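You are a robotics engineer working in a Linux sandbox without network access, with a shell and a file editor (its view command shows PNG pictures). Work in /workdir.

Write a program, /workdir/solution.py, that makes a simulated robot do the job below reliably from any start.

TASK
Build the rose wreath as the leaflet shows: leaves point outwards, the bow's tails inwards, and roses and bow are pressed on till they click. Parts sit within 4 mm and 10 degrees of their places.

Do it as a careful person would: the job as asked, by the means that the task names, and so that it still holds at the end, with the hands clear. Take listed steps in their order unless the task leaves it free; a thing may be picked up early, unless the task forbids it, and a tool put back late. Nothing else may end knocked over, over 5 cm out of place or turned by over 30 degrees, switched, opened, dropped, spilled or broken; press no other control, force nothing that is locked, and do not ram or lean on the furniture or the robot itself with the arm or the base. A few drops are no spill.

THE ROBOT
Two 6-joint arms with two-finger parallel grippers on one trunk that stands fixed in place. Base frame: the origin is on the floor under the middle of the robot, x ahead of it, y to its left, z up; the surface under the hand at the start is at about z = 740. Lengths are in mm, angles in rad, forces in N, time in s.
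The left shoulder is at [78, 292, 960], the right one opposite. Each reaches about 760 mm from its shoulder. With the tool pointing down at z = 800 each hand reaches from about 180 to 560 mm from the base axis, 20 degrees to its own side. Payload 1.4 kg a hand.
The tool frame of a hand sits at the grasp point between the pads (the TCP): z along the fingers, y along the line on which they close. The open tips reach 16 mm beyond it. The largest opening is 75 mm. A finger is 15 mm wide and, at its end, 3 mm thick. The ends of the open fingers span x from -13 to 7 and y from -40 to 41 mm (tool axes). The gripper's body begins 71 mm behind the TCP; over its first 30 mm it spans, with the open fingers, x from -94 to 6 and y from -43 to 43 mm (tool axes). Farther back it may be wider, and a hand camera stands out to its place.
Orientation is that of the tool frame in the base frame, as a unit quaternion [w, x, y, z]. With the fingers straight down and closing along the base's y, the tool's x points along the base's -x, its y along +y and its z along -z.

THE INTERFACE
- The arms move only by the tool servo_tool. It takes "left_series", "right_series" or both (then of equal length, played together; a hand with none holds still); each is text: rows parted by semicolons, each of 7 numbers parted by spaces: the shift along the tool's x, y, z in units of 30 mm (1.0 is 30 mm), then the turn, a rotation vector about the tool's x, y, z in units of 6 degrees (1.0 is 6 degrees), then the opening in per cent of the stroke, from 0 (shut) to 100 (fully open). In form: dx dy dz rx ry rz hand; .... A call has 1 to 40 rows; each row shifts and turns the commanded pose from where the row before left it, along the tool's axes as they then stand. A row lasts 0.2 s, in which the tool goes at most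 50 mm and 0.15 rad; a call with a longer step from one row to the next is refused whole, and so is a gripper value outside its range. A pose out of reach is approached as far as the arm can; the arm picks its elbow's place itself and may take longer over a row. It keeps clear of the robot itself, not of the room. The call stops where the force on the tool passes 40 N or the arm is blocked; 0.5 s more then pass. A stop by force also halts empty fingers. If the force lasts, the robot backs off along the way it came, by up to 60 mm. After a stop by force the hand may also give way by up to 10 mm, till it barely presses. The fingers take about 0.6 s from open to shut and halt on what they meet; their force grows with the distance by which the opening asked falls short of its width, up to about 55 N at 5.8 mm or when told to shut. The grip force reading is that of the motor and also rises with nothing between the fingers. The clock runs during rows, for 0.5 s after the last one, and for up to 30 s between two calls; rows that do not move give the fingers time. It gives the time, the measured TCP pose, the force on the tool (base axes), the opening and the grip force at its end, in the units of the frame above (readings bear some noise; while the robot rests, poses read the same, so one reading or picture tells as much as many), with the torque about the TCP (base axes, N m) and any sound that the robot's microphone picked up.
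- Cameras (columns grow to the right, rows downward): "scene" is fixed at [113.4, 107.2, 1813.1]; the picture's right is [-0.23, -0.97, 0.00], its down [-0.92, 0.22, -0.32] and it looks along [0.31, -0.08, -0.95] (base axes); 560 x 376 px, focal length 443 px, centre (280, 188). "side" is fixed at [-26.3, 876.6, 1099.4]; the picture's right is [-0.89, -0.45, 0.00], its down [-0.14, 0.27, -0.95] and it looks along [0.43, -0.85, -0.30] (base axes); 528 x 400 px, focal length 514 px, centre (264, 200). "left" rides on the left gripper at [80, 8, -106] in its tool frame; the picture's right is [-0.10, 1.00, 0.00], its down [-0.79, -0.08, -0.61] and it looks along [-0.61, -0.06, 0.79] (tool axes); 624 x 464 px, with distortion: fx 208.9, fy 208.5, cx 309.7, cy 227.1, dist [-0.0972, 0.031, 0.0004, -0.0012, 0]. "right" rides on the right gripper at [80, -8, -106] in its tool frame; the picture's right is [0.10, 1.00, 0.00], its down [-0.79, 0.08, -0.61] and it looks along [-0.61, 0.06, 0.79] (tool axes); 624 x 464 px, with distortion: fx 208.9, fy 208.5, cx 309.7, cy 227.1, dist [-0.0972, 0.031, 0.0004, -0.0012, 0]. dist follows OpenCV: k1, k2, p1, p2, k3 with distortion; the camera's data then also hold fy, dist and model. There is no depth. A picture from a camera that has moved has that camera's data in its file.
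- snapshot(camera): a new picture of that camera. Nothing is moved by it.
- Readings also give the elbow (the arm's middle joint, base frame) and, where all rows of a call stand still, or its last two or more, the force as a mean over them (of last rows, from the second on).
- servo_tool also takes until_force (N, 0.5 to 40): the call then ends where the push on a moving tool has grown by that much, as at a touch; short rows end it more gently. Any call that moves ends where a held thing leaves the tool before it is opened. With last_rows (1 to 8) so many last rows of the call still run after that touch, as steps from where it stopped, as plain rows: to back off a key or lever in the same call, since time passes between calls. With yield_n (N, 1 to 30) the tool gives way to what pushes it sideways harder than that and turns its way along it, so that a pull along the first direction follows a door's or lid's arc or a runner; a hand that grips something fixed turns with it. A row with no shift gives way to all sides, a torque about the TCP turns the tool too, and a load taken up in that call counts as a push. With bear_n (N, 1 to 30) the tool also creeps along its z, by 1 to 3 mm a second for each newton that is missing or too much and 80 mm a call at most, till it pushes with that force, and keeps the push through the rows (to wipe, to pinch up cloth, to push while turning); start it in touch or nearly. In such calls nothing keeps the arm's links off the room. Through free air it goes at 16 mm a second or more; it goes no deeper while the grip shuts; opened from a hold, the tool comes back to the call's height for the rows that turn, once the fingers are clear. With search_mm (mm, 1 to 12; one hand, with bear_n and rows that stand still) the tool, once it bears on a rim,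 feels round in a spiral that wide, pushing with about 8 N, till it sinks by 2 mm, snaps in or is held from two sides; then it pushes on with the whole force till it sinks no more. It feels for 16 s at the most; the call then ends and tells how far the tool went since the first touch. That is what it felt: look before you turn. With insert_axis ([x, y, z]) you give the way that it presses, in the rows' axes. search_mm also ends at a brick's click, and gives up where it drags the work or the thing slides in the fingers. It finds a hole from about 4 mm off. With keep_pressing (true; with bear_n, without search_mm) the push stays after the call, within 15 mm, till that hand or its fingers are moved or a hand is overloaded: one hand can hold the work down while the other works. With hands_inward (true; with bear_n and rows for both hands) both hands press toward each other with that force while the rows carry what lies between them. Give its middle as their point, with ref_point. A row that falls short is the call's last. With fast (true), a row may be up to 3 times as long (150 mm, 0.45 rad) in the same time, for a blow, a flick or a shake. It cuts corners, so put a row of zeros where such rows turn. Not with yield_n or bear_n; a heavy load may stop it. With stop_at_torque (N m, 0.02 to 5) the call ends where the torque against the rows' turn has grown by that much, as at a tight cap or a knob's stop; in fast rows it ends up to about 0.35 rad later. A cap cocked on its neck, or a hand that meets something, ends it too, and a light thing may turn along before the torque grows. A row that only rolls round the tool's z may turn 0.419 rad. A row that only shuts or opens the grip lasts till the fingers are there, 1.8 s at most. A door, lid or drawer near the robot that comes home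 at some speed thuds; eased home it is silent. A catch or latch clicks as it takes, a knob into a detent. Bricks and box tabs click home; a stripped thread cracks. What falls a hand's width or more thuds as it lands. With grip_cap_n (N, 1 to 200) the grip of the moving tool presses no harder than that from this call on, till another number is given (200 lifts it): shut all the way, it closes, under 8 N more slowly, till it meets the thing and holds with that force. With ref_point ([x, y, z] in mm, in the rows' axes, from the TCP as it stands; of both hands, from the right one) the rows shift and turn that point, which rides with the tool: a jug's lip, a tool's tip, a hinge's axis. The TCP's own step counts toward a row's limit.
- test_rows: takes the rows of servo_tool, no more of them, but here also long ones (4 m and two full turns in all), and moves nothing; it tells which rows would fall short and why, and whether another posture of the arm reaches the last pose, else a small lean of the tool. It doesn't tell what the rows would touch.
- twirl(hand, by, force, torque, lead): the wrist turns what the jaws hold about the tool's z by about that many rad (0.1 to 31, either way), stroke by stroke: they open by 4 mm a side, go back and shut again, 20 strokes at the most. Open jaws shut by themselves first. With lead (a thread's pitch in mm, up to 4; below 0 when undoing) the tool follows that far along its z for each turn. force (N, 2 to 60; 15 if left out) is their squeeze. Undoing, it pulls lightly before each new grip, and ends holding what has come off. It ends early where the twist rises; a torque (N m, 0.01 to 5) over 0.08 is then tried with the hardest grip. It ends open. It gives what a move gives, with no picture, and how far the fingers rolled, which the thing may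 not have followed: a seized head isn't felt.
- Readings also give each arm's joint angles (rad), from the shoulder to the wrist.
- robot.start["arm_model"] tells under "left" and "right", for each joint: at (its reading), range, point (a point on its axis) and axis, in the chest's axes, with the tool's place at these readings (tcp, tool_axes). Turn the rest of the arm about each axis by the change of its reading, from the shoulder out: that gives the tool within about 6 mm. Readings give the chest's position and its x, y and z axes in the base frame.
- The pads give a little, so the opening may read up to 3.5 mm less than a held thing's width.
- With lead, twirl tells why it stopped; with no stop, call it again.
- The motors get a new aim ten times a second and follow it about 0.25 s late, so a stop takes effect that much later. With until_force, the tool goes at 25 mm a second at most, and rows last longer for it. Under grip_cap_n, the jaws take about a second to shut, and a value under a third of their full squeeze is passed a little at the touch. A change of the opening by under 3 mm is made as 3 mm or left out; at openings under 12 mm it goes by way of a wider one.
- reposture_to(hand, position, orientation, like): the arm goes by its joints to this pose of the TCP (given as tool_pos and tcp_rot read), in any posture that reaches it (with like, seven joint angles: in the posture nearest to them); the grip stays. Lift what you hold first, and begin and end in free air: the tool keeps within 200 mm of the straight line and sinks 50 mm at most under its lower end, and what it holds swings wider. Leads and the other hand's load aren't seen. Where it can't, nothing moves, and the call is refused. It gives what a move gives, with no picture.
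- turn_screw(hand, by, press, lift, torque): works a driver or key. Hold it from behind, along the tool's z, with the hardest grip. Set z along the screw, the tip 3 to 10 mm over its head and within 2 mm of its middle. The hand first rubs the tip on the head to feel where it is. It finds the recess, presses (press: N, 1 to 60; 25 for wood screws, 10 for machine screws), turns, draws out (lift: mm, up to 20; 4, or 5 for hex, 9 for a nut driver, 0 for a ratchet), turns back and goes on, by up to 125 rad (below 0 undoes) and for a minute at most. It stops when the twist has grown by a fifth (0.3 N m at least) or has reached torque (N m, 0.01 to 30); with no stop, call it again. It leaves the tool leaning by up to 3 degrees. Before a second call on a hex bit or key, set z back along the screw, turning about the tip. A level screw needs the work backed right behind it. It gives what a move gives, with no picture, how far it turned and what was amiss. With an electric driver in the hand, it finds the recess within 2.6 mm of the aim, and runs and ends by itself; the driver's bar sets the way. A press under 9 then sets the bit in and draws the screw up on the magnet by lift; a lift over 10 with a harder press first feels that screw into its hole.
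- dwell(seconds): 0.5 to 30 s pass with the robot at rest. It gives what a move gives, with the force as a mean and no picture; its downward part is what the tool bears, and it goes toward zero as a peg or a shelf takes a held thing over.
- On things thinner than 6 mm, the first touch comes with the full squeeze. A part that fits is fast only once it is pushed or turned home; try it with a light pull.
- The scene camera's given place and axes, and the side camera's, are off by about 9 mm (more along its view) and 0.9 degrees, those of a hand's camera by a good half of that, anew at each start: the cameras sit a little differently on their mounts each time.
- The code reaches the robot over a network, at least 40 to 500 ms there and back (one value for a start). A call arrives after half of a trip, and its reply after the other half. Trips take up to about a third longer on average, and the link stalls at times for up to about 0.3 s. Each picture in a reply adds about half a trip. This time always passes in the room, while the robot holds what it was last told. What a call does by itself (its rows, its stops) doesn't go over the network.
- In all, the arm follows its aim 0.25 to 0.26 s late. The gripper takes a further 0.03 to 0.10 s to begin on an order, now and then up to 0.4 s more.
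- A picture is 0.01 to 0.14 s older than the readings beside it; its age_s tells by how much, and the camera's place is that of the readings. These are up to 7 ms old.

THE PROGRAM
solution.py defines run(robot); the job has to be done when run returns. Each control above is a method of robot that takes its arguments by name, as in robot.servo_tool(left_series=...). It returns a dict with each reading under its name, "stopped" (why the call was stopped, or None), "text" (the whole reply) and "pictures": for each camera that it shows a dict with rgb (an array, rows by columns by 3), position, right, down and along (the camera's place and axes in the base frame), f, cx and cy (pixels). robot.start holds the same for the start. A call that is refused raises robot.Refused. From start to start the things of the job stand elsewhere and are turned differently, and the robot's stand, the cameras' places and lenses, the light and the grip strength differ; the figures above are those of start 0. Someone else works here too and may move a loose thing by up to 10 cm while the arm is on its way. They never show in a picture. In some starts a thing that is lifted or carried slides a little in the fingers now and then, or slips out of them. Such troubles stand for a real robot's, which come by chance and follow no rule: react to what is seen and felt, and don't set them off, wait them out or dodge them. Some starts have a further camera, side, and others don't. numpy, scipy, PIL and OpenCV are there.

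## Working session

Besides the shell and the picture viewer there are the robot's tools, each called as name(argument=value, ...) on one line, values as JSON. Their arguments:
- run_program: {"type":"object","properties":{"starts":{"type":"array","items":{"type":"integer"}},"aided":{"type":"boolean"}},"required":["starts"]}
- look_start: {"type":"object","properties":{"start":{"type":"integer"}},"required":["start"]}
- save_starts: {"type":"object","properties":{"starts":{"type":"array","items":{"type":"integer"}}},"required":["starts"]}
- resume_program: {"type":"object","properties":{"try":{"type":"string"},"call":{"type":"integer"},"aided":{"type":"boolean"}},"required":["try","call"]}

Start 0 reads:
clock: 0.0
left_tool_pos: [280.0, 181.7, 1002.0]
left_tcp_rot: [0.001, 0.003, 1.0, -0.004]
left_ft_force: [-0.4, 0.3, -0.1]
left_ft_torque: [-0.03, 0.0, 0.01]
left_width: 75.2
left_grip_force: 0.0
left_joint angles: [0.419, 0.063, 0.0, 1.674, 1.4, 1.564, 0.412]
left_elbow: [92.9, 285.0, 1223.1]
right_tool_pos: [288.6, -418.6, 955.6]
right_tcp_rot: [-0.011, 0.004, 1.0, -0.003]
right_ft_force: [0.0, -0.2, 0.6]
right_ft_torque: [0.02, 0.04, -0.01]
right_width: 75.2
right_grip_force: 0.0
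right_joint angles: [-0.405, 0.117, 0.0, 1.803, 1.239, 1.583, -0.396]
right_elbow: [107.0, -319.9, 1222.0]
chest position: [-0.0, 0.1, 959.9]
chest axes: [[1.0, 0.0, 0.0], [0.0, 1.0, 0.0], [0.0, 0.0, 1.0]]
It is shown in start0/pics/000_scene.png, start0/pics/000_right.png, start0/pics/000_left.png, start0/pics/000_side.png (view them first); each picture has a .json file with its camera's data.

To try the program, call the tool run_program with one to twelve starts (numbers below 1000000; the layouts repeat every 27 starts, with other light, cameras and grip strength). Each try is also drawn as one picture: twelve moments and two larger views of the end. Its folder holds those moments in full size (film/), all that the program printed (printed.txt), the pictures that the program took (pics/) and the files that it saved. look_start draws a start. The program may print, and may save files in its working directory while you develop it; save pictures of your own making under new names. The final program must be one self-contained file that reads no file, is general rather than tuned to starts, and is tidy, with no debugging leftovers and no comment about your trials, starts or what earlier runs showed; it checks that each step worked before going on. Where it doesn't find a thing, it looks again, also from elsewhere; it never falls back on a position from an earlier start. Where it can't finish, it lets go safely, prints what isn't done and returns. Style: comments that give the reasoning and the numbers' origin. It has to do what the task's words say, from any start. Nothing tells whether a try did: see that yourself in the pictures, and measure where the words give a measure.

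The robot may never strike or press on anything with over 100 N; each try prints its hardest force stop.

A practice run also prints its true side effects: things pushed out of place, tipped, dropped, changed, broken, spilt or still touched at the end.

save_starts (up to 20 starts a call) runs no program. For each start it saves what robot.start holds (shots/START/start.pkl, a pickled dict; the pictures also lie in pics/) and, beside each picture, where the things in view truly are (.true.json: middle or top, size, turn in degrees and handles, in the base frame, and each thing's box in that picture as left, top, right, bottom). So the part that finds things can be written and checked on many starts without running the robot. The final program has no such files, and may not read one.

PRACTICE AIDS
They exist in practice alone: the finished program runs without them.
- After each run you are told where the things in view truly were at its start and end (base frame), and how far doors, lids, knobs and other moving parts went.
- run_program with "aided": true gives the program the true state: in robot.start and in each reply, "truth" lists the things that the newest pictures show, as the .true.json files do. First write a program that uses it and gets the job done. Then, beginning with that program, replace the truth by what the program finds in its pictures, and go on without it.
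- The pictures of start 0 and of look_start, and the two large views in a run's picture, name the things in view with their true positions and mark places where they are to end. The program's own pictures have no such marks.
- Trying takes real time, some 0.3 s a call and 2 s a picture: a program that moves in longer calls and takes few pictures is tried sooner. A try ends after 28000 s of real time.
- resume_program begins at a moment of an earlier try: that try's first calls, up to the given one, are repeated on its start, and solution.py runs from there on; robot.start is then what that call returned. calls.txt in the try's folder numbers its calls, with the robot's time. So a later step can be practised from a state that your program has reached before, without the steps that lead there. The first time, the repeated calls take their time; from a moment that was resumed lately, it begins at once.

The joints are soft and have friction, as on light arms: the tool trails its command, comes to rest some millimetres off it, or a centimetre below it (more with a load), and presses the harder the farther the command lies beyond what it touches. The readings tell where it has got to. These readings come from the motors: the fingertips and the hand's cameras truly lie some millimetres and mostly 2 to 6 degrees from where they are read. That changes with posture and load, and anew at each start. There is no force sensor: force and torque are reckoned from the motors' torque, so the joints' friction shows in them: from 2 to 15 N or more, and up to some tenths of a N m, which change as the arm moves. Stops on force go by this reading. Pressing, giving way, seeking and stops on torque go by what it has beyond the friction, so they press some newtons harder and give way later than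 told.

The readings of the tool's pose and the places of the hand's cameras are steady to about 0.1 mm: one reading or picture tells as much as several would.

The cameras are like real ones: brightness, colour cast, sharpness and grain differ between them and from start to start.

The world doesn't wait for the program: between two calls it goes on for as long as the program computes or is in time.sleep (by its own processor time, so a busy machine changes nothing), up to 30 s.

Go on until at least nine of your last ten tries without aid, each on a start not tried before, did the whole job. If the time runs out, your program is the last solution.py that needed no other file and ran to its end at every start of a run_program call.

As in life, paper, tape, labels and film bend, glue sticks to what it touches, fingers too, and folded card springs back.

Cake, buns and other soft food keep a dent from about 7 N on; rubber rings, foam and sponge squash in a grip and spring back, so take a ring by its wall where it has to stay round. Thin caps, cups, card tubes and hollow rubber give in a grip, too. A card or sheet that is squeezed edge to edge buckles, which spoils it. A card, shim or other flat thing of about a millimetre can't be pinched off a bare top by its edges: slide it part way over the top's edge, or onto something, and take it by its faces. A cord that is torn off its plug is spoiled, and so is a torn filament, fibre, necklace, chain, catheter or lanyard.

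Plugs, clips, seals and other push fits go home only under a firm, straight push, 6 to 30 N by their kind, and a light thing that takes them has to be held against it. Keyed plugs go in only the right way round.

```bash
cd /workdir; ls -laR . | head -50; cat start0/pics/*.json; nproc; python3 -V; pip list 2>/dev/null | head -50
```

```text
.:
total 16
drwxr-xr-x  4 agent agent 4096 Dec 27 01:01 .
drwxr-xr-x 22 root  root  4096 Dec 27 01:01 ..
drwxr-xr-x  2 agent agent 4096 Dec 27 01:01 pics
drwxr-xr-x  3 agent agent 4096 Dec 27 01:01 start0

./pics:
total 8
drwxr-xr-x 2 agent agent 4096 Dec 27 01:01 .
drwxr-xr-x 4 agent agent 4096 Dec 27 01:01 ..

./start0:
total 12
drwxr-xr-x 3 agent agent 4096 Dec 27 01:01 .
drwxr-xr-x 4 agent agent 4096 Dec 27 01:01 ..
drwxr-xr-x 2 agent agent 4096 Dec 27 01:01 pics

./start0/pics:
total 1500
drwxr-xr-x 2 agent agent   4096 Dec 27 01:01 .
drwxr-xr-x 3 agent agent   4096 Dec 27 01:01 ..
-rw-r--r-- 1 agent agent    275 Jan  1  1970 000_left.json
-rw-r--r-- 1 agent agent 386355 Jan  1  1970 000_left.png
-rw-r--r-- 1 agent agent    274 Jan  1  1970 000_right.json
-rw-r--r-- 1 agent agent 368799 Jan  1  1970 000_right.png
-rw-r--r-- 1 agent agent    195 Jan  1  1970 000_scene.json
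-rw-r--r-- 1 agent agent 382830 Jan  1  1970 000_scene.png
-rw-r--r-- 1 agent agent    197 Jan  1  1970 000_side.json
-rw-r--r-- 1 agent agent 362683 Jan  1  1970 000_side.png
{"position": [200.7, 191.1, 1108.6], "right": [0.1057, 0.9944, -0.0112], "down": [0.7862, -0.0767, 0.6132], "along": [0.6089, -0.0736, -0.7898], "f": 208.9, "cx": 309.7, "cy": 227.1, "fy": 208.5, "dist": [-0.0972, 0.031, 0.0004, -0.0012, 0], "model": "radial", "age_s": 0.05}{"position": [211.2, -424.8, 1063.3], "right": [-0.0868, 0.9962, -0.0053], "down": [0.8012, 0.073, 0.594], "along": [0.5921, 0.0474, -0.8045], "f": 208.9, "cx": 309.7, "cy": 227.1, "fy": 208.5, "dist": [-0.0972, 0.031, 0.0004, -0.0012, 0], "model": "radial", "age_s": 0.036}{"position": [113.4, 107.2, 1813.1], "right": [-0.2337, -0.9723, 0.0], "down": [-0.9205, 0.2213, -0.322], "along": [0.313, -0.0753, -0.9468], "f": 443.2, "cx": 280.0, "cy": 188.0, "age_s": 0.029}{"position": [-26.3, 876.6, 1099.4], "right": [-0.8927, -0.4507, 0.0], "down": [-0.1358, 0.2689, -0.9535], "along": [0.4298, -0.8512, -0.3013], "f": 514.1, "cx": 264.0, "cy": 200.0, "age_s": 0.047}2
Python 3.13.15
```

View /workdir/start0/pics/000_scene.png

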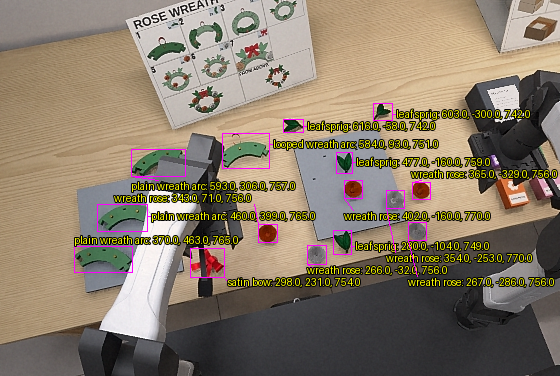

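View /workdir/start0/pics/000_right.png

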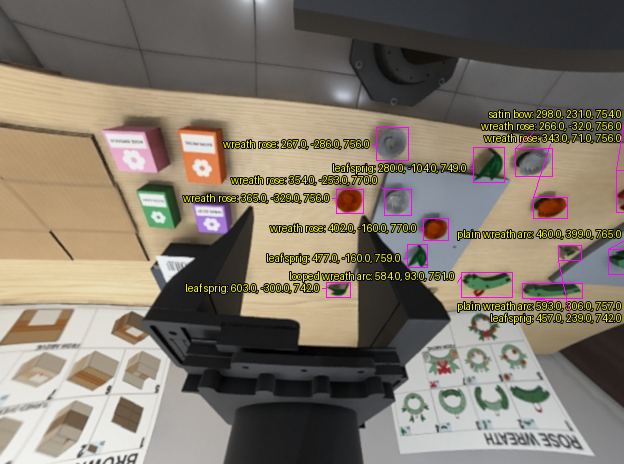

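View /workdir/start0/pics/000_left.png

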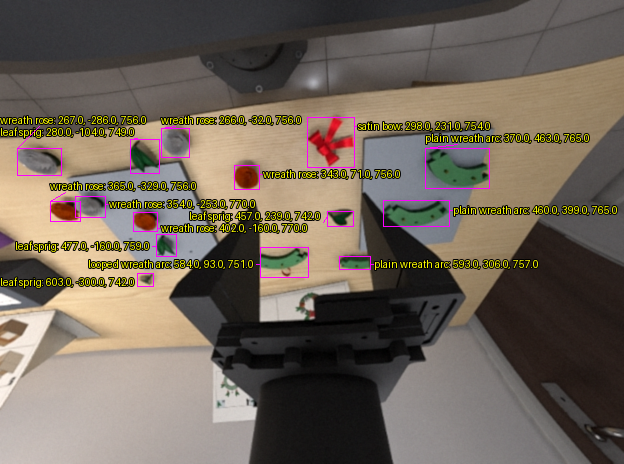

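View /workdir/start0/pics/000_side.png

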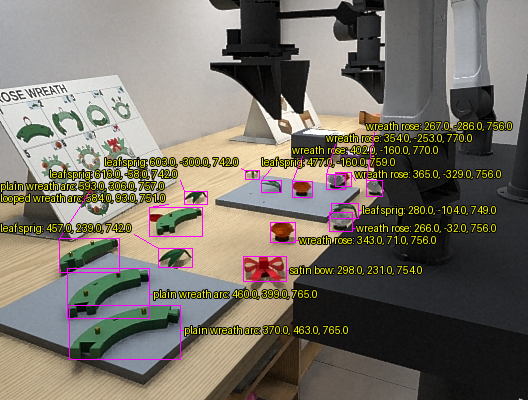

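save_starts(starts=[0,1,2,3,4,5,6,7,8,9,10,11,12,13,14,15,16,17,18,19])

```text
shots/0: start.pkl, pics/000_scene.true.json, pics/000_right.true.json, pics/000_left.true.json, pics/000_side.true.json
shots/1: start.pkl, pics/000_scene.true.json, pics/000_right.true.json, pics/000_left.true.json, pics/000_side.true.json
shots/2: start.pkl, pics/000_scene.true.json, pics/000_right.true.json, pics/000_left.true.json, pics/000_side.true.json
shots/3: start.pkl, pics/000_scene.true.json, pics/000_right.true.json, pics/000_left.true.json, pics/000_side.true.json
shots/4: start.pkl, pics/000_scene.true.json, pics/000_right.true.json, pics/000_left.true.json, pics/000_side.true.json
shots/5: start.pkl, pics/000_scene.true.json, pics/000_right.true.json, pics/000_left.true.json, pics/000_side.true.json
shots/6: start.pkl, pics/000_scene.true.json, pics/000_right.true.json, pics/000_left.true.json, pics/000_side.true.json
shots/7: start.pkl, pics/000_scene.true.json, pics/000_right.true.json, pics/000_left.true.json, pics/000_side.true.json
shots/8: start.pkl, pics/000_scene.true.json, pics/000_right.true.json, pics/000_left.true.json, pics/000_side.true.json
shots/9: start.pkl, pics/000_scene.true.json, pics/000_right.true.json, pics/000_left.true.json, pics/000_side.true.json
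shots/10: start.pkl, pics/000_scene.true.json, pics/000_right.true.json, pics/000_left.true.json, pics/000_side.true.json
shots/11: start.pkl, pics/000_scene.true.json, pics/000_right.true.json, pics/000_left.true.json, pics/000_side.true.json
shots/12: start.pkl, pics/000_scene.true.json, pics/000_right.true.json, pics/000_left.true.json, pics/000_side.true.json
shots/13: start.pkl, pics/000_scene.true.json, pics/000_right.true.json, pics/000_left.true.json, pics/000_side.true.json
shots/14: start.pkl, pics/000_scene.true.json, pics/000_right.true.json, pics/000_left.true.json, pics/000_side.true.json
shots/15: start.pkl, pics/000_scene.true.json, pics/000_right.true.json, pics/000_left.true.json, pics/000_side.true.json
shots/16: start.pkl, pics/000_scene.true.json, pics/000_right.true.json, pics/000_left.true.json, pics/000_side.true.json
shots/17: start.pkl, pics/000_scene.true.json, pics/000_right.true.json, pics/000_left.true.json, pics/000_side.true.json
shots/18: start.pkl, pics/000_scene.true.json, pics/000_right.true.json, pics/000_left.true.json, pics/000_side.true.json
shots/19: start.pkl, pics/000_scene.true.json, pics/000_right.true.json, pics/000_left.true.json, pics/000_side.true.json
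```

save_starts(starts=[20,21,22,23,24,25,26])

```text
shots/20: start.pkl, pics/000_scene.true.json, pics/000_right.true.json, pics/000_left.true.json, pics/000_side.true.json
shots/21: start.pkl, pics/000_scene.true.json, pics/000_right.true.json, pics/000_left.true.json, pics/000_side.true.json
shots/22: start.pkl, pics/000_scene.true.json, pics/000_right.true.json, pics/000_left.true.json, pics/000_side.true.json
shots/23: start.pkl, pics/000_scene.true.json, pics/000_right.true.json, pics/000_left.true.json, pics/000_side.true.json
shots/24: start.pkl, pics/000_scene.true.json, pics/000_right.true.json, pics/000_left.true.json, pics/000_side.true.json
shots/25: start.pkl, pics/000_scene.true.json, pics/000_right.true.json, pics/000_left.true.json, pics/000_side.true.json
shots/26: start.pkl, pics/000_scene.true.json, pics/000_right.true.json, pics/000_left.true.json, pics/000_side.true.json
```

```bash
cd /workdir; mkdir -p tmp; cat > montage.py <<'E'
import sys,cv2,numpy as np
def montage(files,out,cols,scale=1,labels=None):
    ims=[cv2.imread(f) if isinstance(f,str) else f for f in files]
    h=max(i.shape[0] for i in ims); w=max(i.shape[1] for i in ims)
    rows=(len(ims)+cols-1)//cols
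    M=np.zeros((rows*h,cols*w,3),np.uint8)
    for k,i in enumerate(ims):
        r,c=divmod(k,cols); M[r*h:r*h+i.shape[0],c*w:c*w+i.shape[1]]=i
    if scale!=1: M=cv2.resize(M,None,fx=scale,fy=scale,interpolation=cv2.INTER_CUBIC if scale>1 else cv2.INTER_AREA)
    if labels:
        for k,l in enumerate(labels):
            r,c=divmod(k,cols); cv2.putText(M,str(l),(int(c*w*scale)+4,int(r*h*scale)+16),0,0.55,(255,0,255),2)
    cv2.imwrite(out,M)
E
python3 -c "
from montage import *
montage([f'shots/{i}/pics/000_scene.png' for i in range(9)],'tmp/a.png',3,labels=range(9))
montage([f'shots/{i}/pics/000_scene.png' for i in range(9,18)],'tmp/b.png',3,labels=range(9,18))
montage([f'shots/{i}/pics/000_scene.png' for i in range(18,27)],'tmp/c.png',3,labels=range(18,27))
montage([f'shots/0/pics/000_scene.png'],'tmp/d.png',1,3)
"; python3 -c "
import pkgutil; print([m.name for m in pkgutil.iter_modules() if 'site-packages' in str(m.module_finder)])"
```

```text
['OpenGL', 'PIL', 'absl', 'etils', 'fsspec', 'glfw', 'importlib_resources', 'mujoco', 'numpy', 'scipy', 'typing_extensions', 'zipp']
```

View /workdir/tmp/a.png

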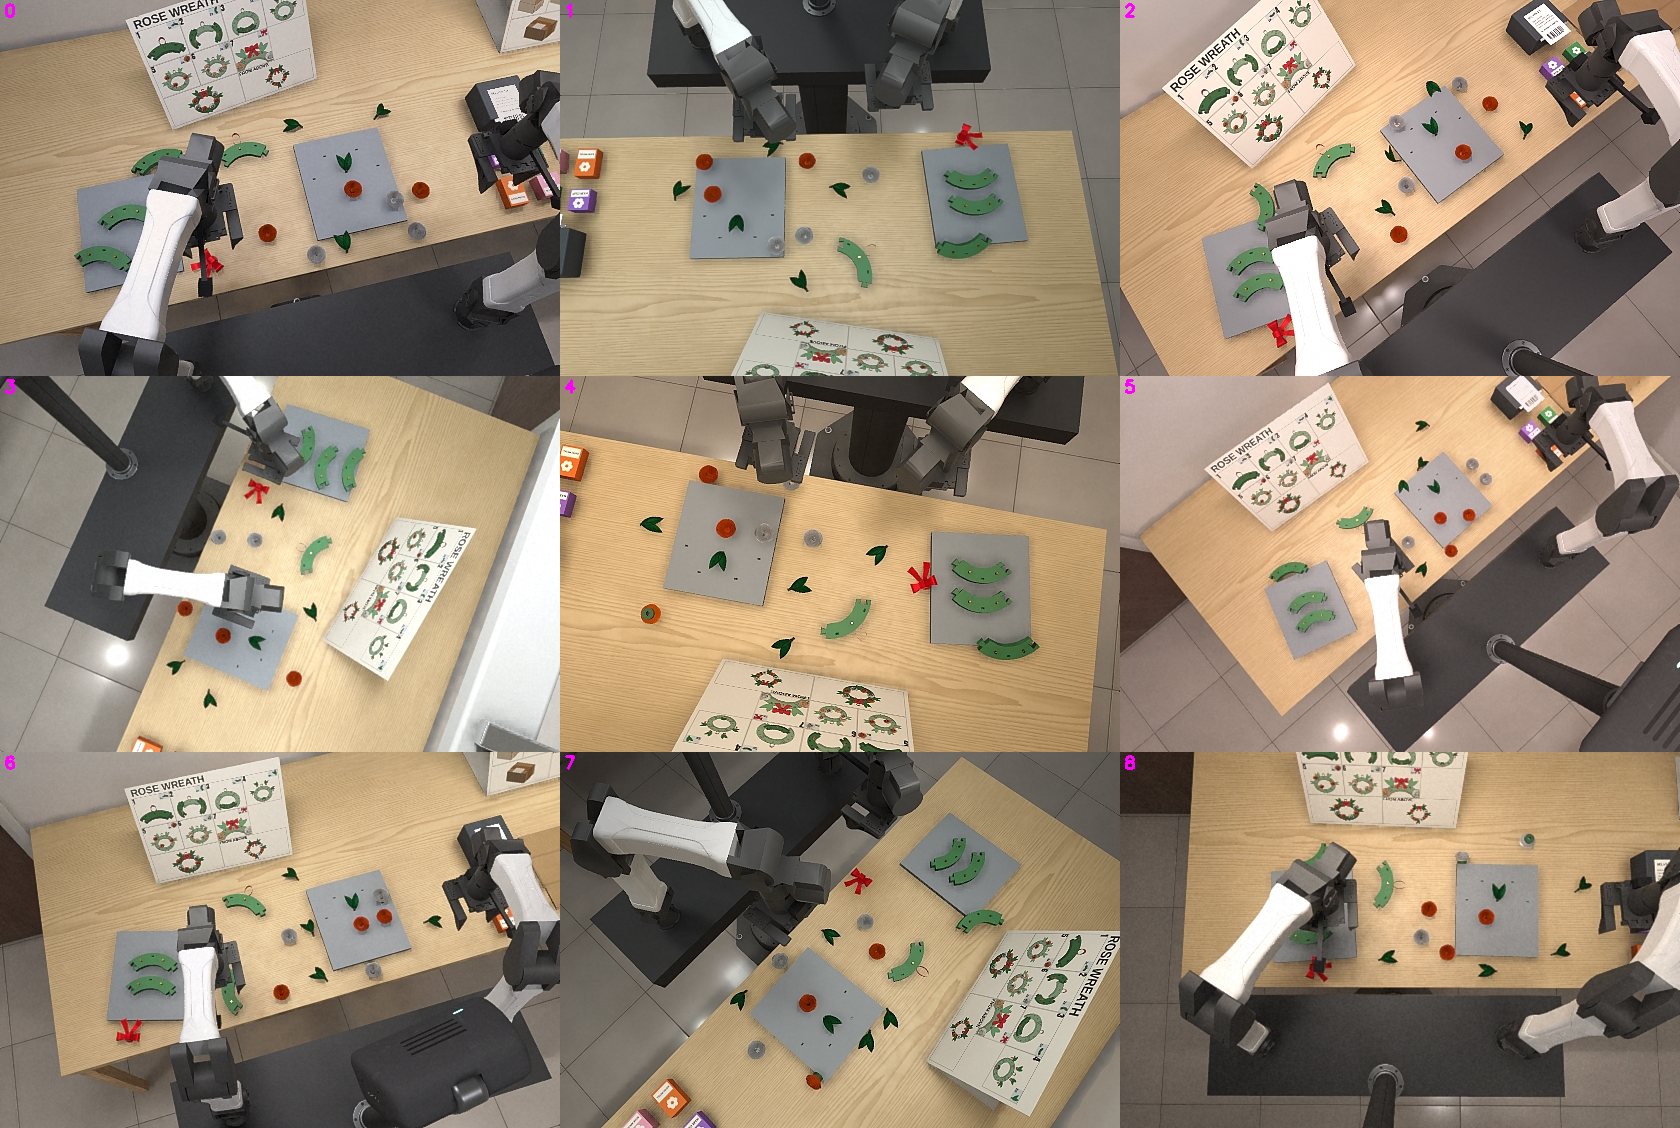

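View /workdir/tmp/d.png

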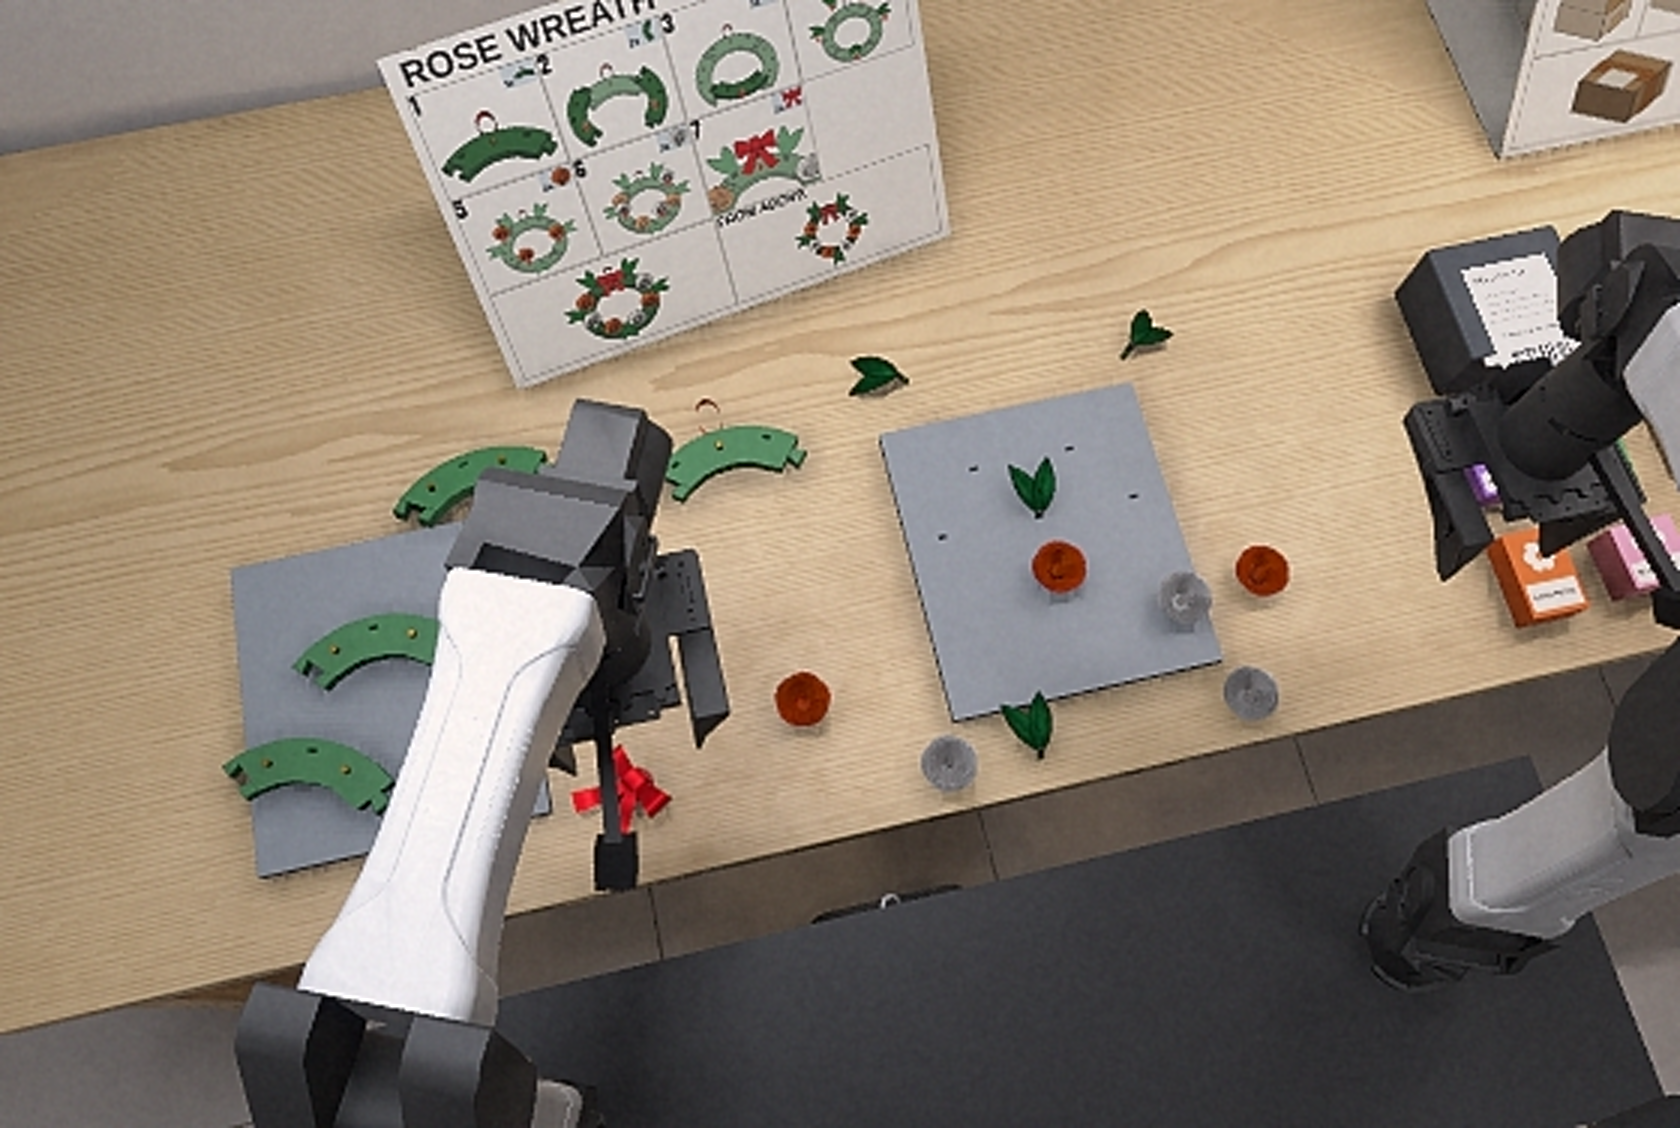

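View /workdir/tmp/b.png

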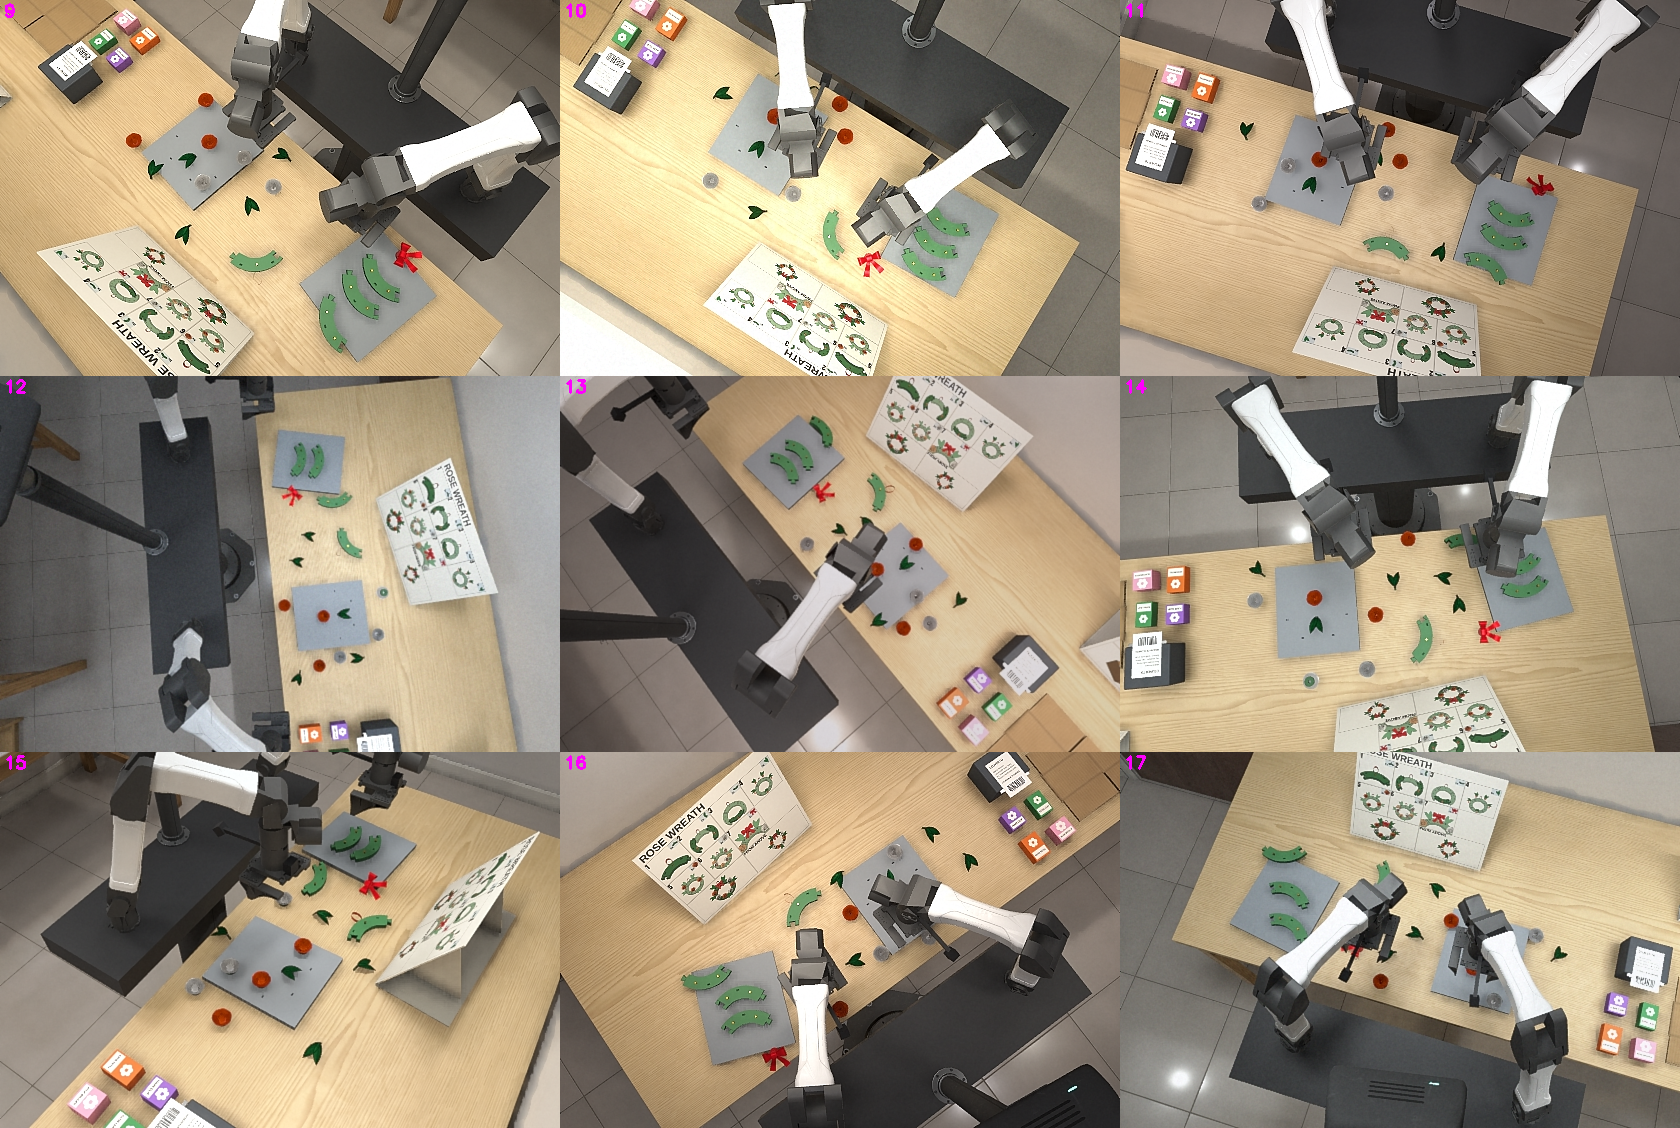

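View /workdir/tmp/c.png

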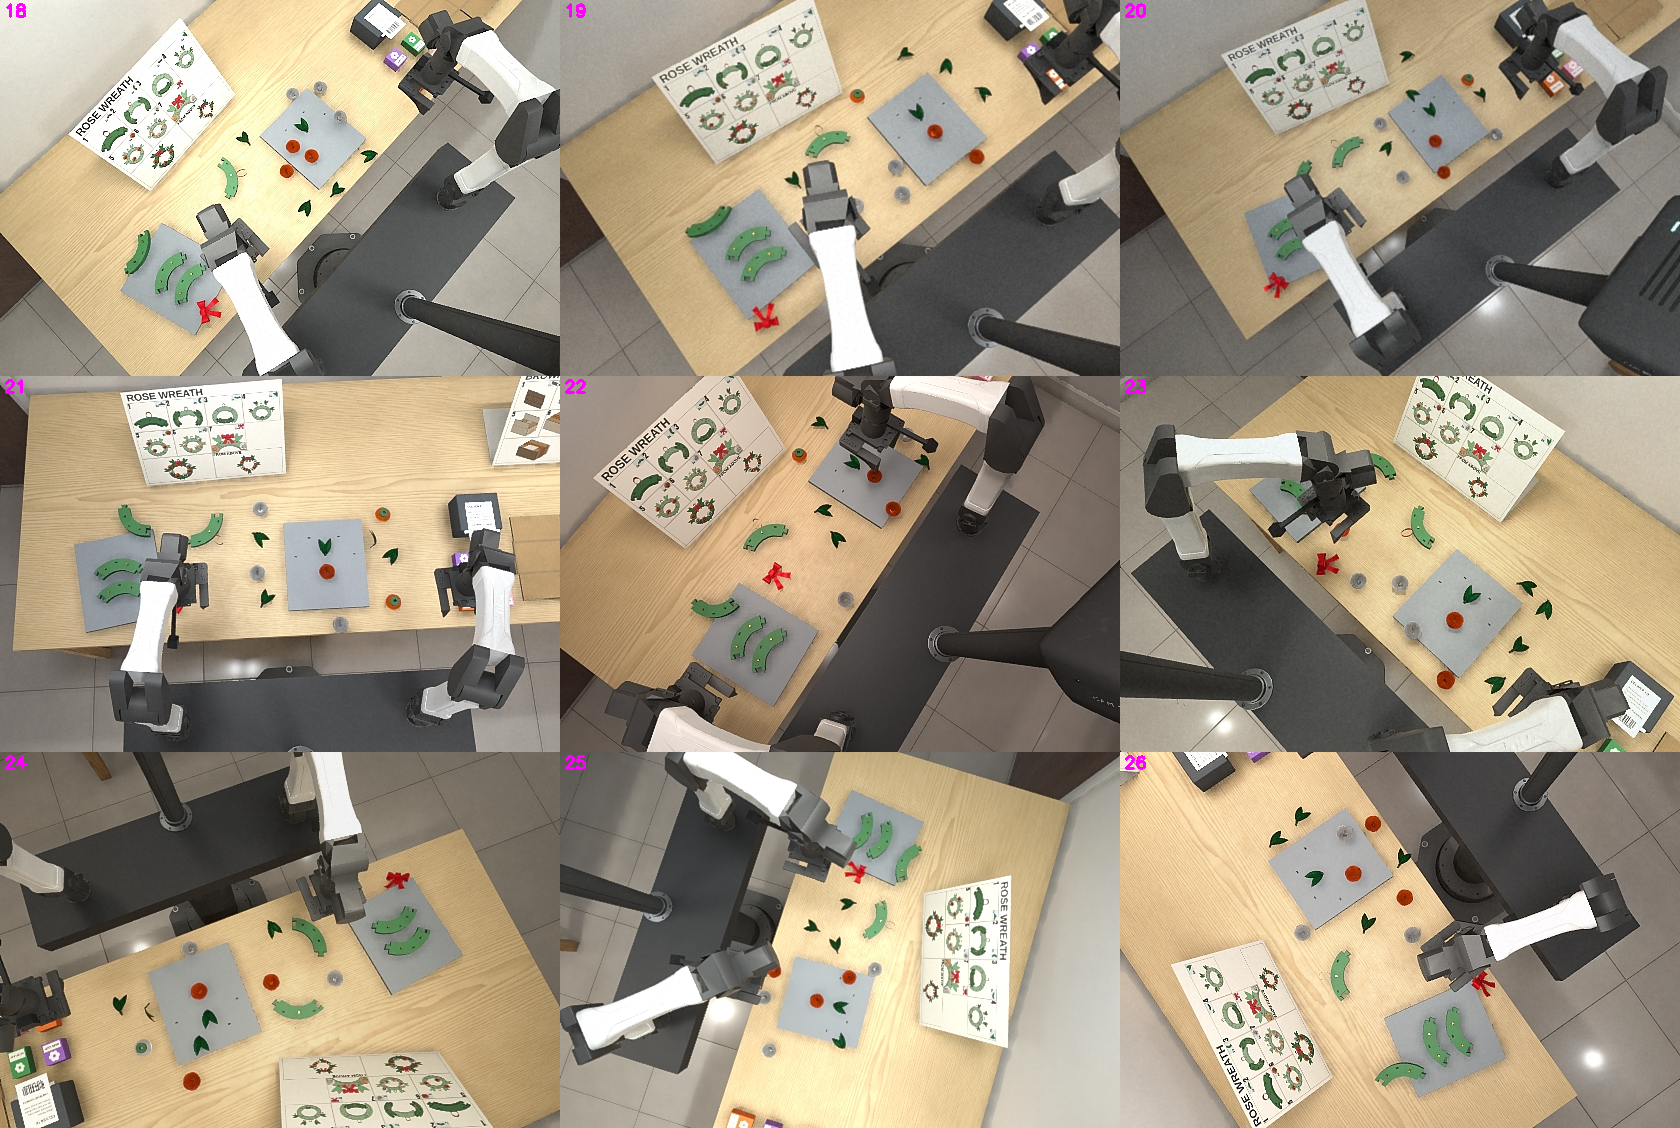

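```bash
cd /workdir; cat > truth.py <<'E'
import json,glob,sys
def things(s):
    out=[]
    for f in sorted(glob.glob(f'/workdir/shots/{s}/pics/000_*.true.json')):
        for t in json.load(open(f))['things']:
            if not any(t['name']==o['name'] and t['centre']==o['centre'] for o in out): out.append(t)
    return out
if __name__=='__main__':
    for s in map(int,sys.argv[1:]):
        print(s)
        for t in sorted(things(s),key=lambda t:t['name']): print('  ',t['name'],t['centre'],t['yaw'],t['tilt'],{k:v for k,v in t.items() if k not in('name','centre','yaw','tilt','box','size','foot_top_z')} or '')
E
python3 - <<'E'
import sys; sys.path.insert(0,'/workdir')
from truth import *
import collections
for s in range(27):
    T=things(s)
    g=collections.defaultdict(list)
    for t in T: g[t['name']].append(t)
    print(s,' | '.join(n.split()[0][:4]+': '+' '.join('%d,%d,%d/%d'%(*t['centre'],t['yaw'])+('T%d'%t['tilt'] if t['tilt'] else '') for t in g[n]) for n in sorted(g)))
E
```

```text
0 leaf: 457,239,742/67T34 477,-160,759/0T3 280,-104,749/7T18 616,-58,742/74T34 603,-300,742/-58T34 | loop: 584,93,751/-84 | plai: 593,306,757/-77T11 460,399,765/-90 370,463,765/-108 | sati: 298,231,754/-148 | wrea: 343,71,756/-41 365,-329,756/51 402,-160,770/-90 354,-253,770/-13 266,-32,756/49 267,-286,756/55
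1 leaf: 438,44,742/73T34 527,-210,759/0T3 436,-366,742/153T34 317,-127,742/-65T34 671,-52,742/-145T34 | loop: 612,96,751/34 | plai: 596,347,764/-78T31 488,389,765/-86 420,384,765/-86 | sati: 304,393,756/152T5 | wrea: 367,-300,770/-150 363,-38,756/-156 453,-273,770/119 559,-45,756/-35 404,127,756/-53 585,-111,770/-91
2 leaf: 531,-84,750/-19T62 527,-210,759/0T3 627,-289,749/174T18 419,24,742/21T34 370,-422,742/-47T34 | loop: 635,62,751/-83 | plai: 619,278,761/165T8 511,369,765/-107 446,389,765/-107 | sati: 325,399,756/-9T5 | wrea: 345,38,756/169 487,-389,756/-154 417,-232,770/45 438,-57,756/116 594,-141,770/-160 587,-360,756/18
3 leaf: 394,64,742/-86T34 477,-310,759/0T3 595,-174,742/138T34 293,-460,742/-127T34 417,-509,742/-60T34 | loop: 519,-14,751/80 | plai: 544,260,765/98 468,235,765/98 391,266,765/-85 | sati: 309,89,754/-3 | wrea: 616,-365,756/26 253,-302,756/29 385,-330,770/-108 361,-43,756/-113 266,-222,756/-135 260,-75,756/125
4 leaf: 488,47,742/-40T34 577,-310,759/0T3 738,-128,742/-42T34 520,-491,742/99T34 601,-123,742/117T34 | loop: 667,16,751/-39 | plai: 656,368,763/-77T31 559,295,765/-82 492,286,765/-82 | sati: 529,152,759/-61T35 | wrea: 723,-438,756/-149T180 379,-382,756/110T1 502,-310,770/-90 497,-221,770/-116 486,-111,756/-132 359,-187,756/6
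5 leaf: 294,4,742/113T34 477,-210,759/0T3 577,-237,742/-73T34 558,-134,749/150T18 681,-336,742/55T34 | loop: 561,70,751/78 | plai: 588,358,758/-112T16 466,374,765/-106 400,393,765/-106 | sati: 395,133,754/129 | wrea: 275,-107,756/115 327,-233,770/68 383,-152,770/85 385,-369,756/24 456,-369,756/-30 394,-16,756/28
6 leaf: 492,-19,742/13T34 527,-160,759/0T3 347,-5,742/40T34 672,-19,742/39T34 408,-364,742/-106T34 | loop: 634,131,751/-122 | plai: 374,241,751/-6 512,431,765/-106 446,450,765/-106 | sati: 345,529,756/70T2 | wrea: 329,111,756/-63 455,-230,770/-26 452,-160,770/-90 317,-149,756/-137 521,-243,770/177 482,44,756/27
7 leaf: 366,-46,742/6T34 529,-219,759/2T4 311,-328,742/-80T34 631,-110,742/-38T34 626,-188,742/-63T34 | loop: 593,39,751/-86 | plai: 649,253,762/59T13 536,359,765/-91 468,360,765/-91 | sati: 323,120,754/1 | wrea: 496,2,756/-16 591,-346,760/-8T65 454,-221,770/-88 320,-188,756/-122 435,-390,756/-103 418,45,756/-109
8 leaf: 262,2,742/-77T34 445,-306,759/-2T4 227,-278,742/87T34 468,-549,742/-49T34 281,-480,742/-71T34 | loop: 470,-4,751/177 | plai: 541,208,760/134T11 414,211,765/-86 326,222,765/93 | sati: 228,189,755/-20T9 | wrea: 277,-164,756/-37 398,-114,756/100 374,-270,770/-29 319,-93,756/-11 546,-209,760/-91T63 597,-396,756/62T180
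9 leaf: 452,-95,742/67T34 483,-304,759/-3T3 627,-163,742/15T34 288,-131,742/-77T34 568,-355,749/-158T18 | loop: 559,37,751/-41 | plai: 528,267,765/-121 432,273,765/-99 365,284,765/-99 | sati: 273,302,768/-161 | wrea: 551,-463,756/-61 325,-406,770/-118 408,-300,770/-93 374,-196,770/150 502,-225,770/6 374,-83,756/-124
10 leaf: 354,-381,742/138T34 427,-210,759/0T3 218,-169,750/-8T62 578,-121,742/-54T34 227,-258,750/64T62 | loop: 533,77,751/-139 | plai: 465,343,765/-87 397,339,765/-87 329,336,765/-87 | sati: 535,220,754/140 | wrea: 273,-25,756/63 204,-85,756/-3 329,-216,770/93 572,-275,756/48 381,-71,756/129 483,-63,756/46
11 leaf: 564,183,742/-11T34 490,-223,759/-2T3 395,-455,742/-166T34 322,-220,749/50T18 356,-68,742/5T34 | loop: 582,32,751/94 | plai: 566,315,765/78 480,340,765/-91 412,342,765/-91 | sati: 301,396,759/-59T30 | wrea: 353,0,756/130 276,-61,756/34 416,-219,770/-92 452,-12,756/-105 458,-299,770/-2 584,-348,758/-158T8
12 leaf: 482,-10,742/-19T34 577,-310,759/0T3 610,-471,742/176T34 429,-102,742/-17T34 388,-516,742/-118T34 | loop: 617,-67,751/125 | plai: 600,117,751/-175 546,271,765/-102 480,285,765/-102 | sati: 437,146,754/-50T9 | wrea: 468,-482,756/-101 367,-258,756/119 502,-310,770/-90 545,-460,756/172 730,-249,756/-156T180 691,-396,756/93
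13 leaf: 395,-339,749/-8T18 577,-260,759/0T3 631,-452,742/11T34 492,-41,742/109T34 573,-71,742/-91T34 | loop: 686,-23,751/-119 | plai: 670,271,760/-99T19 556,251,765/-85 488,245,765/-85 | sati: 536,94,754/73 | wrea: 441,-404,756/-63 642,-233,770/-8 496,-216,770/52 513,-444,756/-166 380,-10,756/-44 535,-357,770/105
14 leaf: 505,148,742/1T34 527,-260,759/0T3 351,-426,742/-139T34 425,112,742/73T34 422,-31,742/-176T34 | loop: 600,50,751/-14 | plai: 329,196,761/76T20 479,343,765/-81 412,333,765/-81 | sati: 593,226,757/177T4 | wrea: 303,22,756/85 515,-92,756/158 452,-260,770/-90 662,-128,756/48 441,-433,756/-156 679,-286,756/44T180
15 leaf: 576,-295,742/-89T34 427,-160,759/0T3 396,53,742/7T34 209,-138,742/-178T34 563,-35,742/49T34 | loop: 500,90,751/66 | plai: 313,167,751/-75 384,347,765/-95 317,354,765/-95 | sati: 468,213,762/82T41 | wrea: 414,-78,770/-69 360,-343,756/-178 383,-217,770/82 257,-310,756/13 282,44,756/90 298,-225,770/171
16 leaf: 521,-394,742/-163T34 477,-210,759/0T3 391,-434,742/175T34 562,-104,745/129T32 348,0,742/-107T34 | loop: 574,35,751/-72 | plai: 544,355,765/71 451,309,765/-111 387,333,765/-111 | sati: 254,325,755/-106T26 | wrea: 264,109,756/19 463,-70,756/-53 393,-230,770/1 530,-271,770/-18 281,-207,757/-141T4 321,-72,756/173
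17 leaf: 450,92,742/75T34 477,-110,759/0T3 508,-321,742/-33T34 369,152,742/126T34 605,74,742/-118T34 | loop: 582,224,751/-177 | plai: 577,547,765/108 461,487,765/-100 364,453,765/-104 | sati: 366,259,754/174 | wrea: 284,148,756/-8 512,3,770/-152 394,-94,770/-23 544,-245,757/-102T3 388,-202,770/-122 319,-173,770/-89
18 leaf: 304,-292,742/59T34 527,-210,759/0T3 309,-129,742/-89T34 639,-54,742/-2T34 342,-27,742/105T34 | loop: 579,57,751/150 | plai: 618,422,762/117T20 509,401,765/-75 443,384,765/-75 | sati: 343,391,768/-31 | wrea: 464,-67,756/-174 502,-137,770/-123 438,-154,770/-178 578,-354,756/50 459,-314,770/173 629,-274,757/-105T6
19 leaf: 537,134,742/4T34 477,-260,759/0T3 412,-462,742/-172T34 649,-362,742/-91T34 545,-437,742/137T34 | loop: 586,-6,751/-99 | plai: 584,383,762/87T25 476,337,765/-88 408,335,765/-88 | sati: 294,408,757/67T4 | wrea: 628,-162,756/-115T180 276,-309,756/-153 402,-260,770/-90 375,46,756/-178 393,-112,756/45 323,-76,756/-174
20 leaf: 687,-223,742/66T34 477,-160,759/0T3 463,26,742/112T34 562,-146,749/-159T18 422,-340,742/-9T34 | loop: 549,151,751/-75 | plai: 531,308,762/-28T10 435,434,765/-103 369,449,765/-103 | sati: 308,562,768/-159 | wrea: 284,-68,758/43T10 491,-335,756/67T180 381,-107,770/76 350,48,756/-59 541,0,756/-34 281,-287,756/15
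21 leaf: 386,68,742/-34T34 527,-110,759/0T3 549,-246,750/29T62 570,79,742/-131T34 499,-307,742/136T34 | loop: 588,218,751/136 | plai: 633,443,760/46T9 495,484,765/-81 428,473,765/-81 | sati: 398,323,754/56T10 | wrea: 621,-290,756/99T180 358,-293,756/-26T180 452,-110,770/-90 462,88,756/-89 655,71,756/-115 302,-138,756/125
22 leaf: 587,-371,742/3T34 427,-310,759/0T3 257,-441,742/-14T34 344,-98,742/162T34 421,-144,742/-141T34 | loop: 531,8,751/-116 | plai: 506,256,762/36T10 388,271,765/-87 320,267,765/-87 | sati: 414,90,754/-89 | wrea: 253,-255,770/-31 578,-246,756/-180T180 352,-310,770/-90 346,-484,756/105 221,36,756/-126 495,-449,756/-10
23 leaf: 606,-304,742/-73T34 477,-210,759/0T3 357,-401,742/160T34 594,-376,742/-162T34 462,-385,742/-15T34 | loop: 528,29,751/61 | plai: 608,261,751/-77 435,350,765/-94 367,355,765/-94 | sati: 283,134,754/46 | wrea: 380,179,756/157 272,-303,756/-71 398,-223,770/-131 305,-162,770/161 305,38,756/-68 378,-49,756/72
24 leaf: 307,136,742/10T34 477,-110,759/0T3 355,-320,742/168T34 403,-246,751/39T66 532,-153,759/0T3 | loop: 556,111,751/-110 | plai: 365,225,751/22 489,467,765/-83 421,460,765/-83 | sati: 317,509,767/52T35 | wrea: 449,76,756/29 609,-205,756/44 402,-110,770/-90 282,-97,758/154T7 504,240,756/38 484,-296,756/47T180
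25 leaf: 475,191,742/-155T34 547,-128,759/3T3 582,-234,749/139T18 389,84,742/169T34 478,51,742/118T34 | loop: 595,166,751/-94 | plai: 614,370,765/82 517,417,765/-97 449,426,765/-97 | sati: 465,293,760/-96T37 | wrea: 316,-84,756/105 547,-33,770/77 472,-131,770/-87 311,-173,756/172 618,15,756/-54 376,-323,756/47
26 leaf: 559,-310,742/-176T34 527,-160,759/0T3 303,-71,741/-144T38 485,23,742/-145T34 467,-327,742/-157T34 | loop: 636,88,751/-124 | plai: 642,404,762/159T9 517,391,765/-101 450,404,765/-101 | sati: 317,339,761/-162T39 | wrea: 359,23,756/19 314,-194,756/113 437,-108,770/-74 642,-57,756/159 400,119,756/-75 394,-213,770/175
```

```bash
cd /workdir; cat > solution.py <<'E'
import numpy as np, time, pickle
from scipy.spatial.transform import Rotation as Rot
def qR(q): return Rot.from_quat([q[1],q[2],q[3],q[0]]).as_matrix()
def down(yaw=0,pitch=0):
    return Rot.from_euler('z',yaw,degrees=True).as_matrix()@Rot.from_euler('y',-pitch,degrees=True).as_matrix()@np.diag([-1.,1,-1])
def rows(p0,R0,p1,R1,g,step=40,ang=0.12):
    rv=Rot.from_matrix(R0.T@R1).as_rotvec()
    n=int(max(1,np.ceil(np.linalg.norm(p1-p0)/step),np.ceil(np.linalg.norm(rv)/ang)))
    out=[];R=R0
    for i in range(n):
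        d=R.T@(p1-p0)/n
        out.append(list(d/30)+list(np.degrees(rv/n)/6)+[g]); R=R@Rot.from_rotvec(rv/n).as_matrix()
    return out
def txt(r): return '; '.join(' '.join('%.4f'%v for v in x) for x in r)
def run(robot):
    last=robot.start
    def go(h,p,R,g=100):
        nonlocal last
        r=rows(np.array(last[h+'_tool_pos']),qR(last[h+'_tcp_rot']),np.array(p,float),R,g)
        t=time.time()
        last=robot.servo_tool(**{h+'_series':txt(r)})
        e=np.degrees(Rot.from_matrix(qR(last[h+'_tcp_rot'])@R.T).as_rotvec())
        print(h,p,'->',np.round(np.array(last[h+'_tool_pos'])-p,1),e.round(1),last['stopped'],list(last.get('pictures',{})),round(time.time()-t,1),last['clock'],last[h+'_ft_force'])
    go('left',[400,150,950],down(0,0))
    print(last['text']); print(last.keys())
    r=robot.snapshot(camera='left'); print(r['text'],r.keys())
    go('left',[600,100,960],down(0,60))
    robot.snapshot(camera='left')
    go('left',[680,100,980],down(0,85))
    robot.snapshot(camera='left')
    go('left',[680,160,980],down(0,85))
    robot.snapshot(camera='left')
    go('left',[680,30,980],down(0,85))
    robot.snapshot(camera='left')
    go('left',[500,200,900],down(0,0))
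    go('left',[500,399,810],down(0,0))
    robot.snapshot(camera='left')
    go('left',[460,239,810],down(0,0))
    robot.snapshot(camera='left')
    go('left',[320,231,810],down(0,0))
    robot.snapshot(camera='left')
    go('left',[360,71,810],down(0,0))
    robot.snapshot(camera='left')
    go('left',[590,93,810],down(0,0))
    robot.snapshot(camera='left')
    go('right',[477,-160,900],down(0,0))
    go('right',[490,-160,820],down(0,0))
    robot.snapshot(camera='right')
    print(robot.test_rows(right_series='0 0 0 0 0 0 100; -10 0 0 0 0 0 100')['text'])
E
```

```text
(no output)
```

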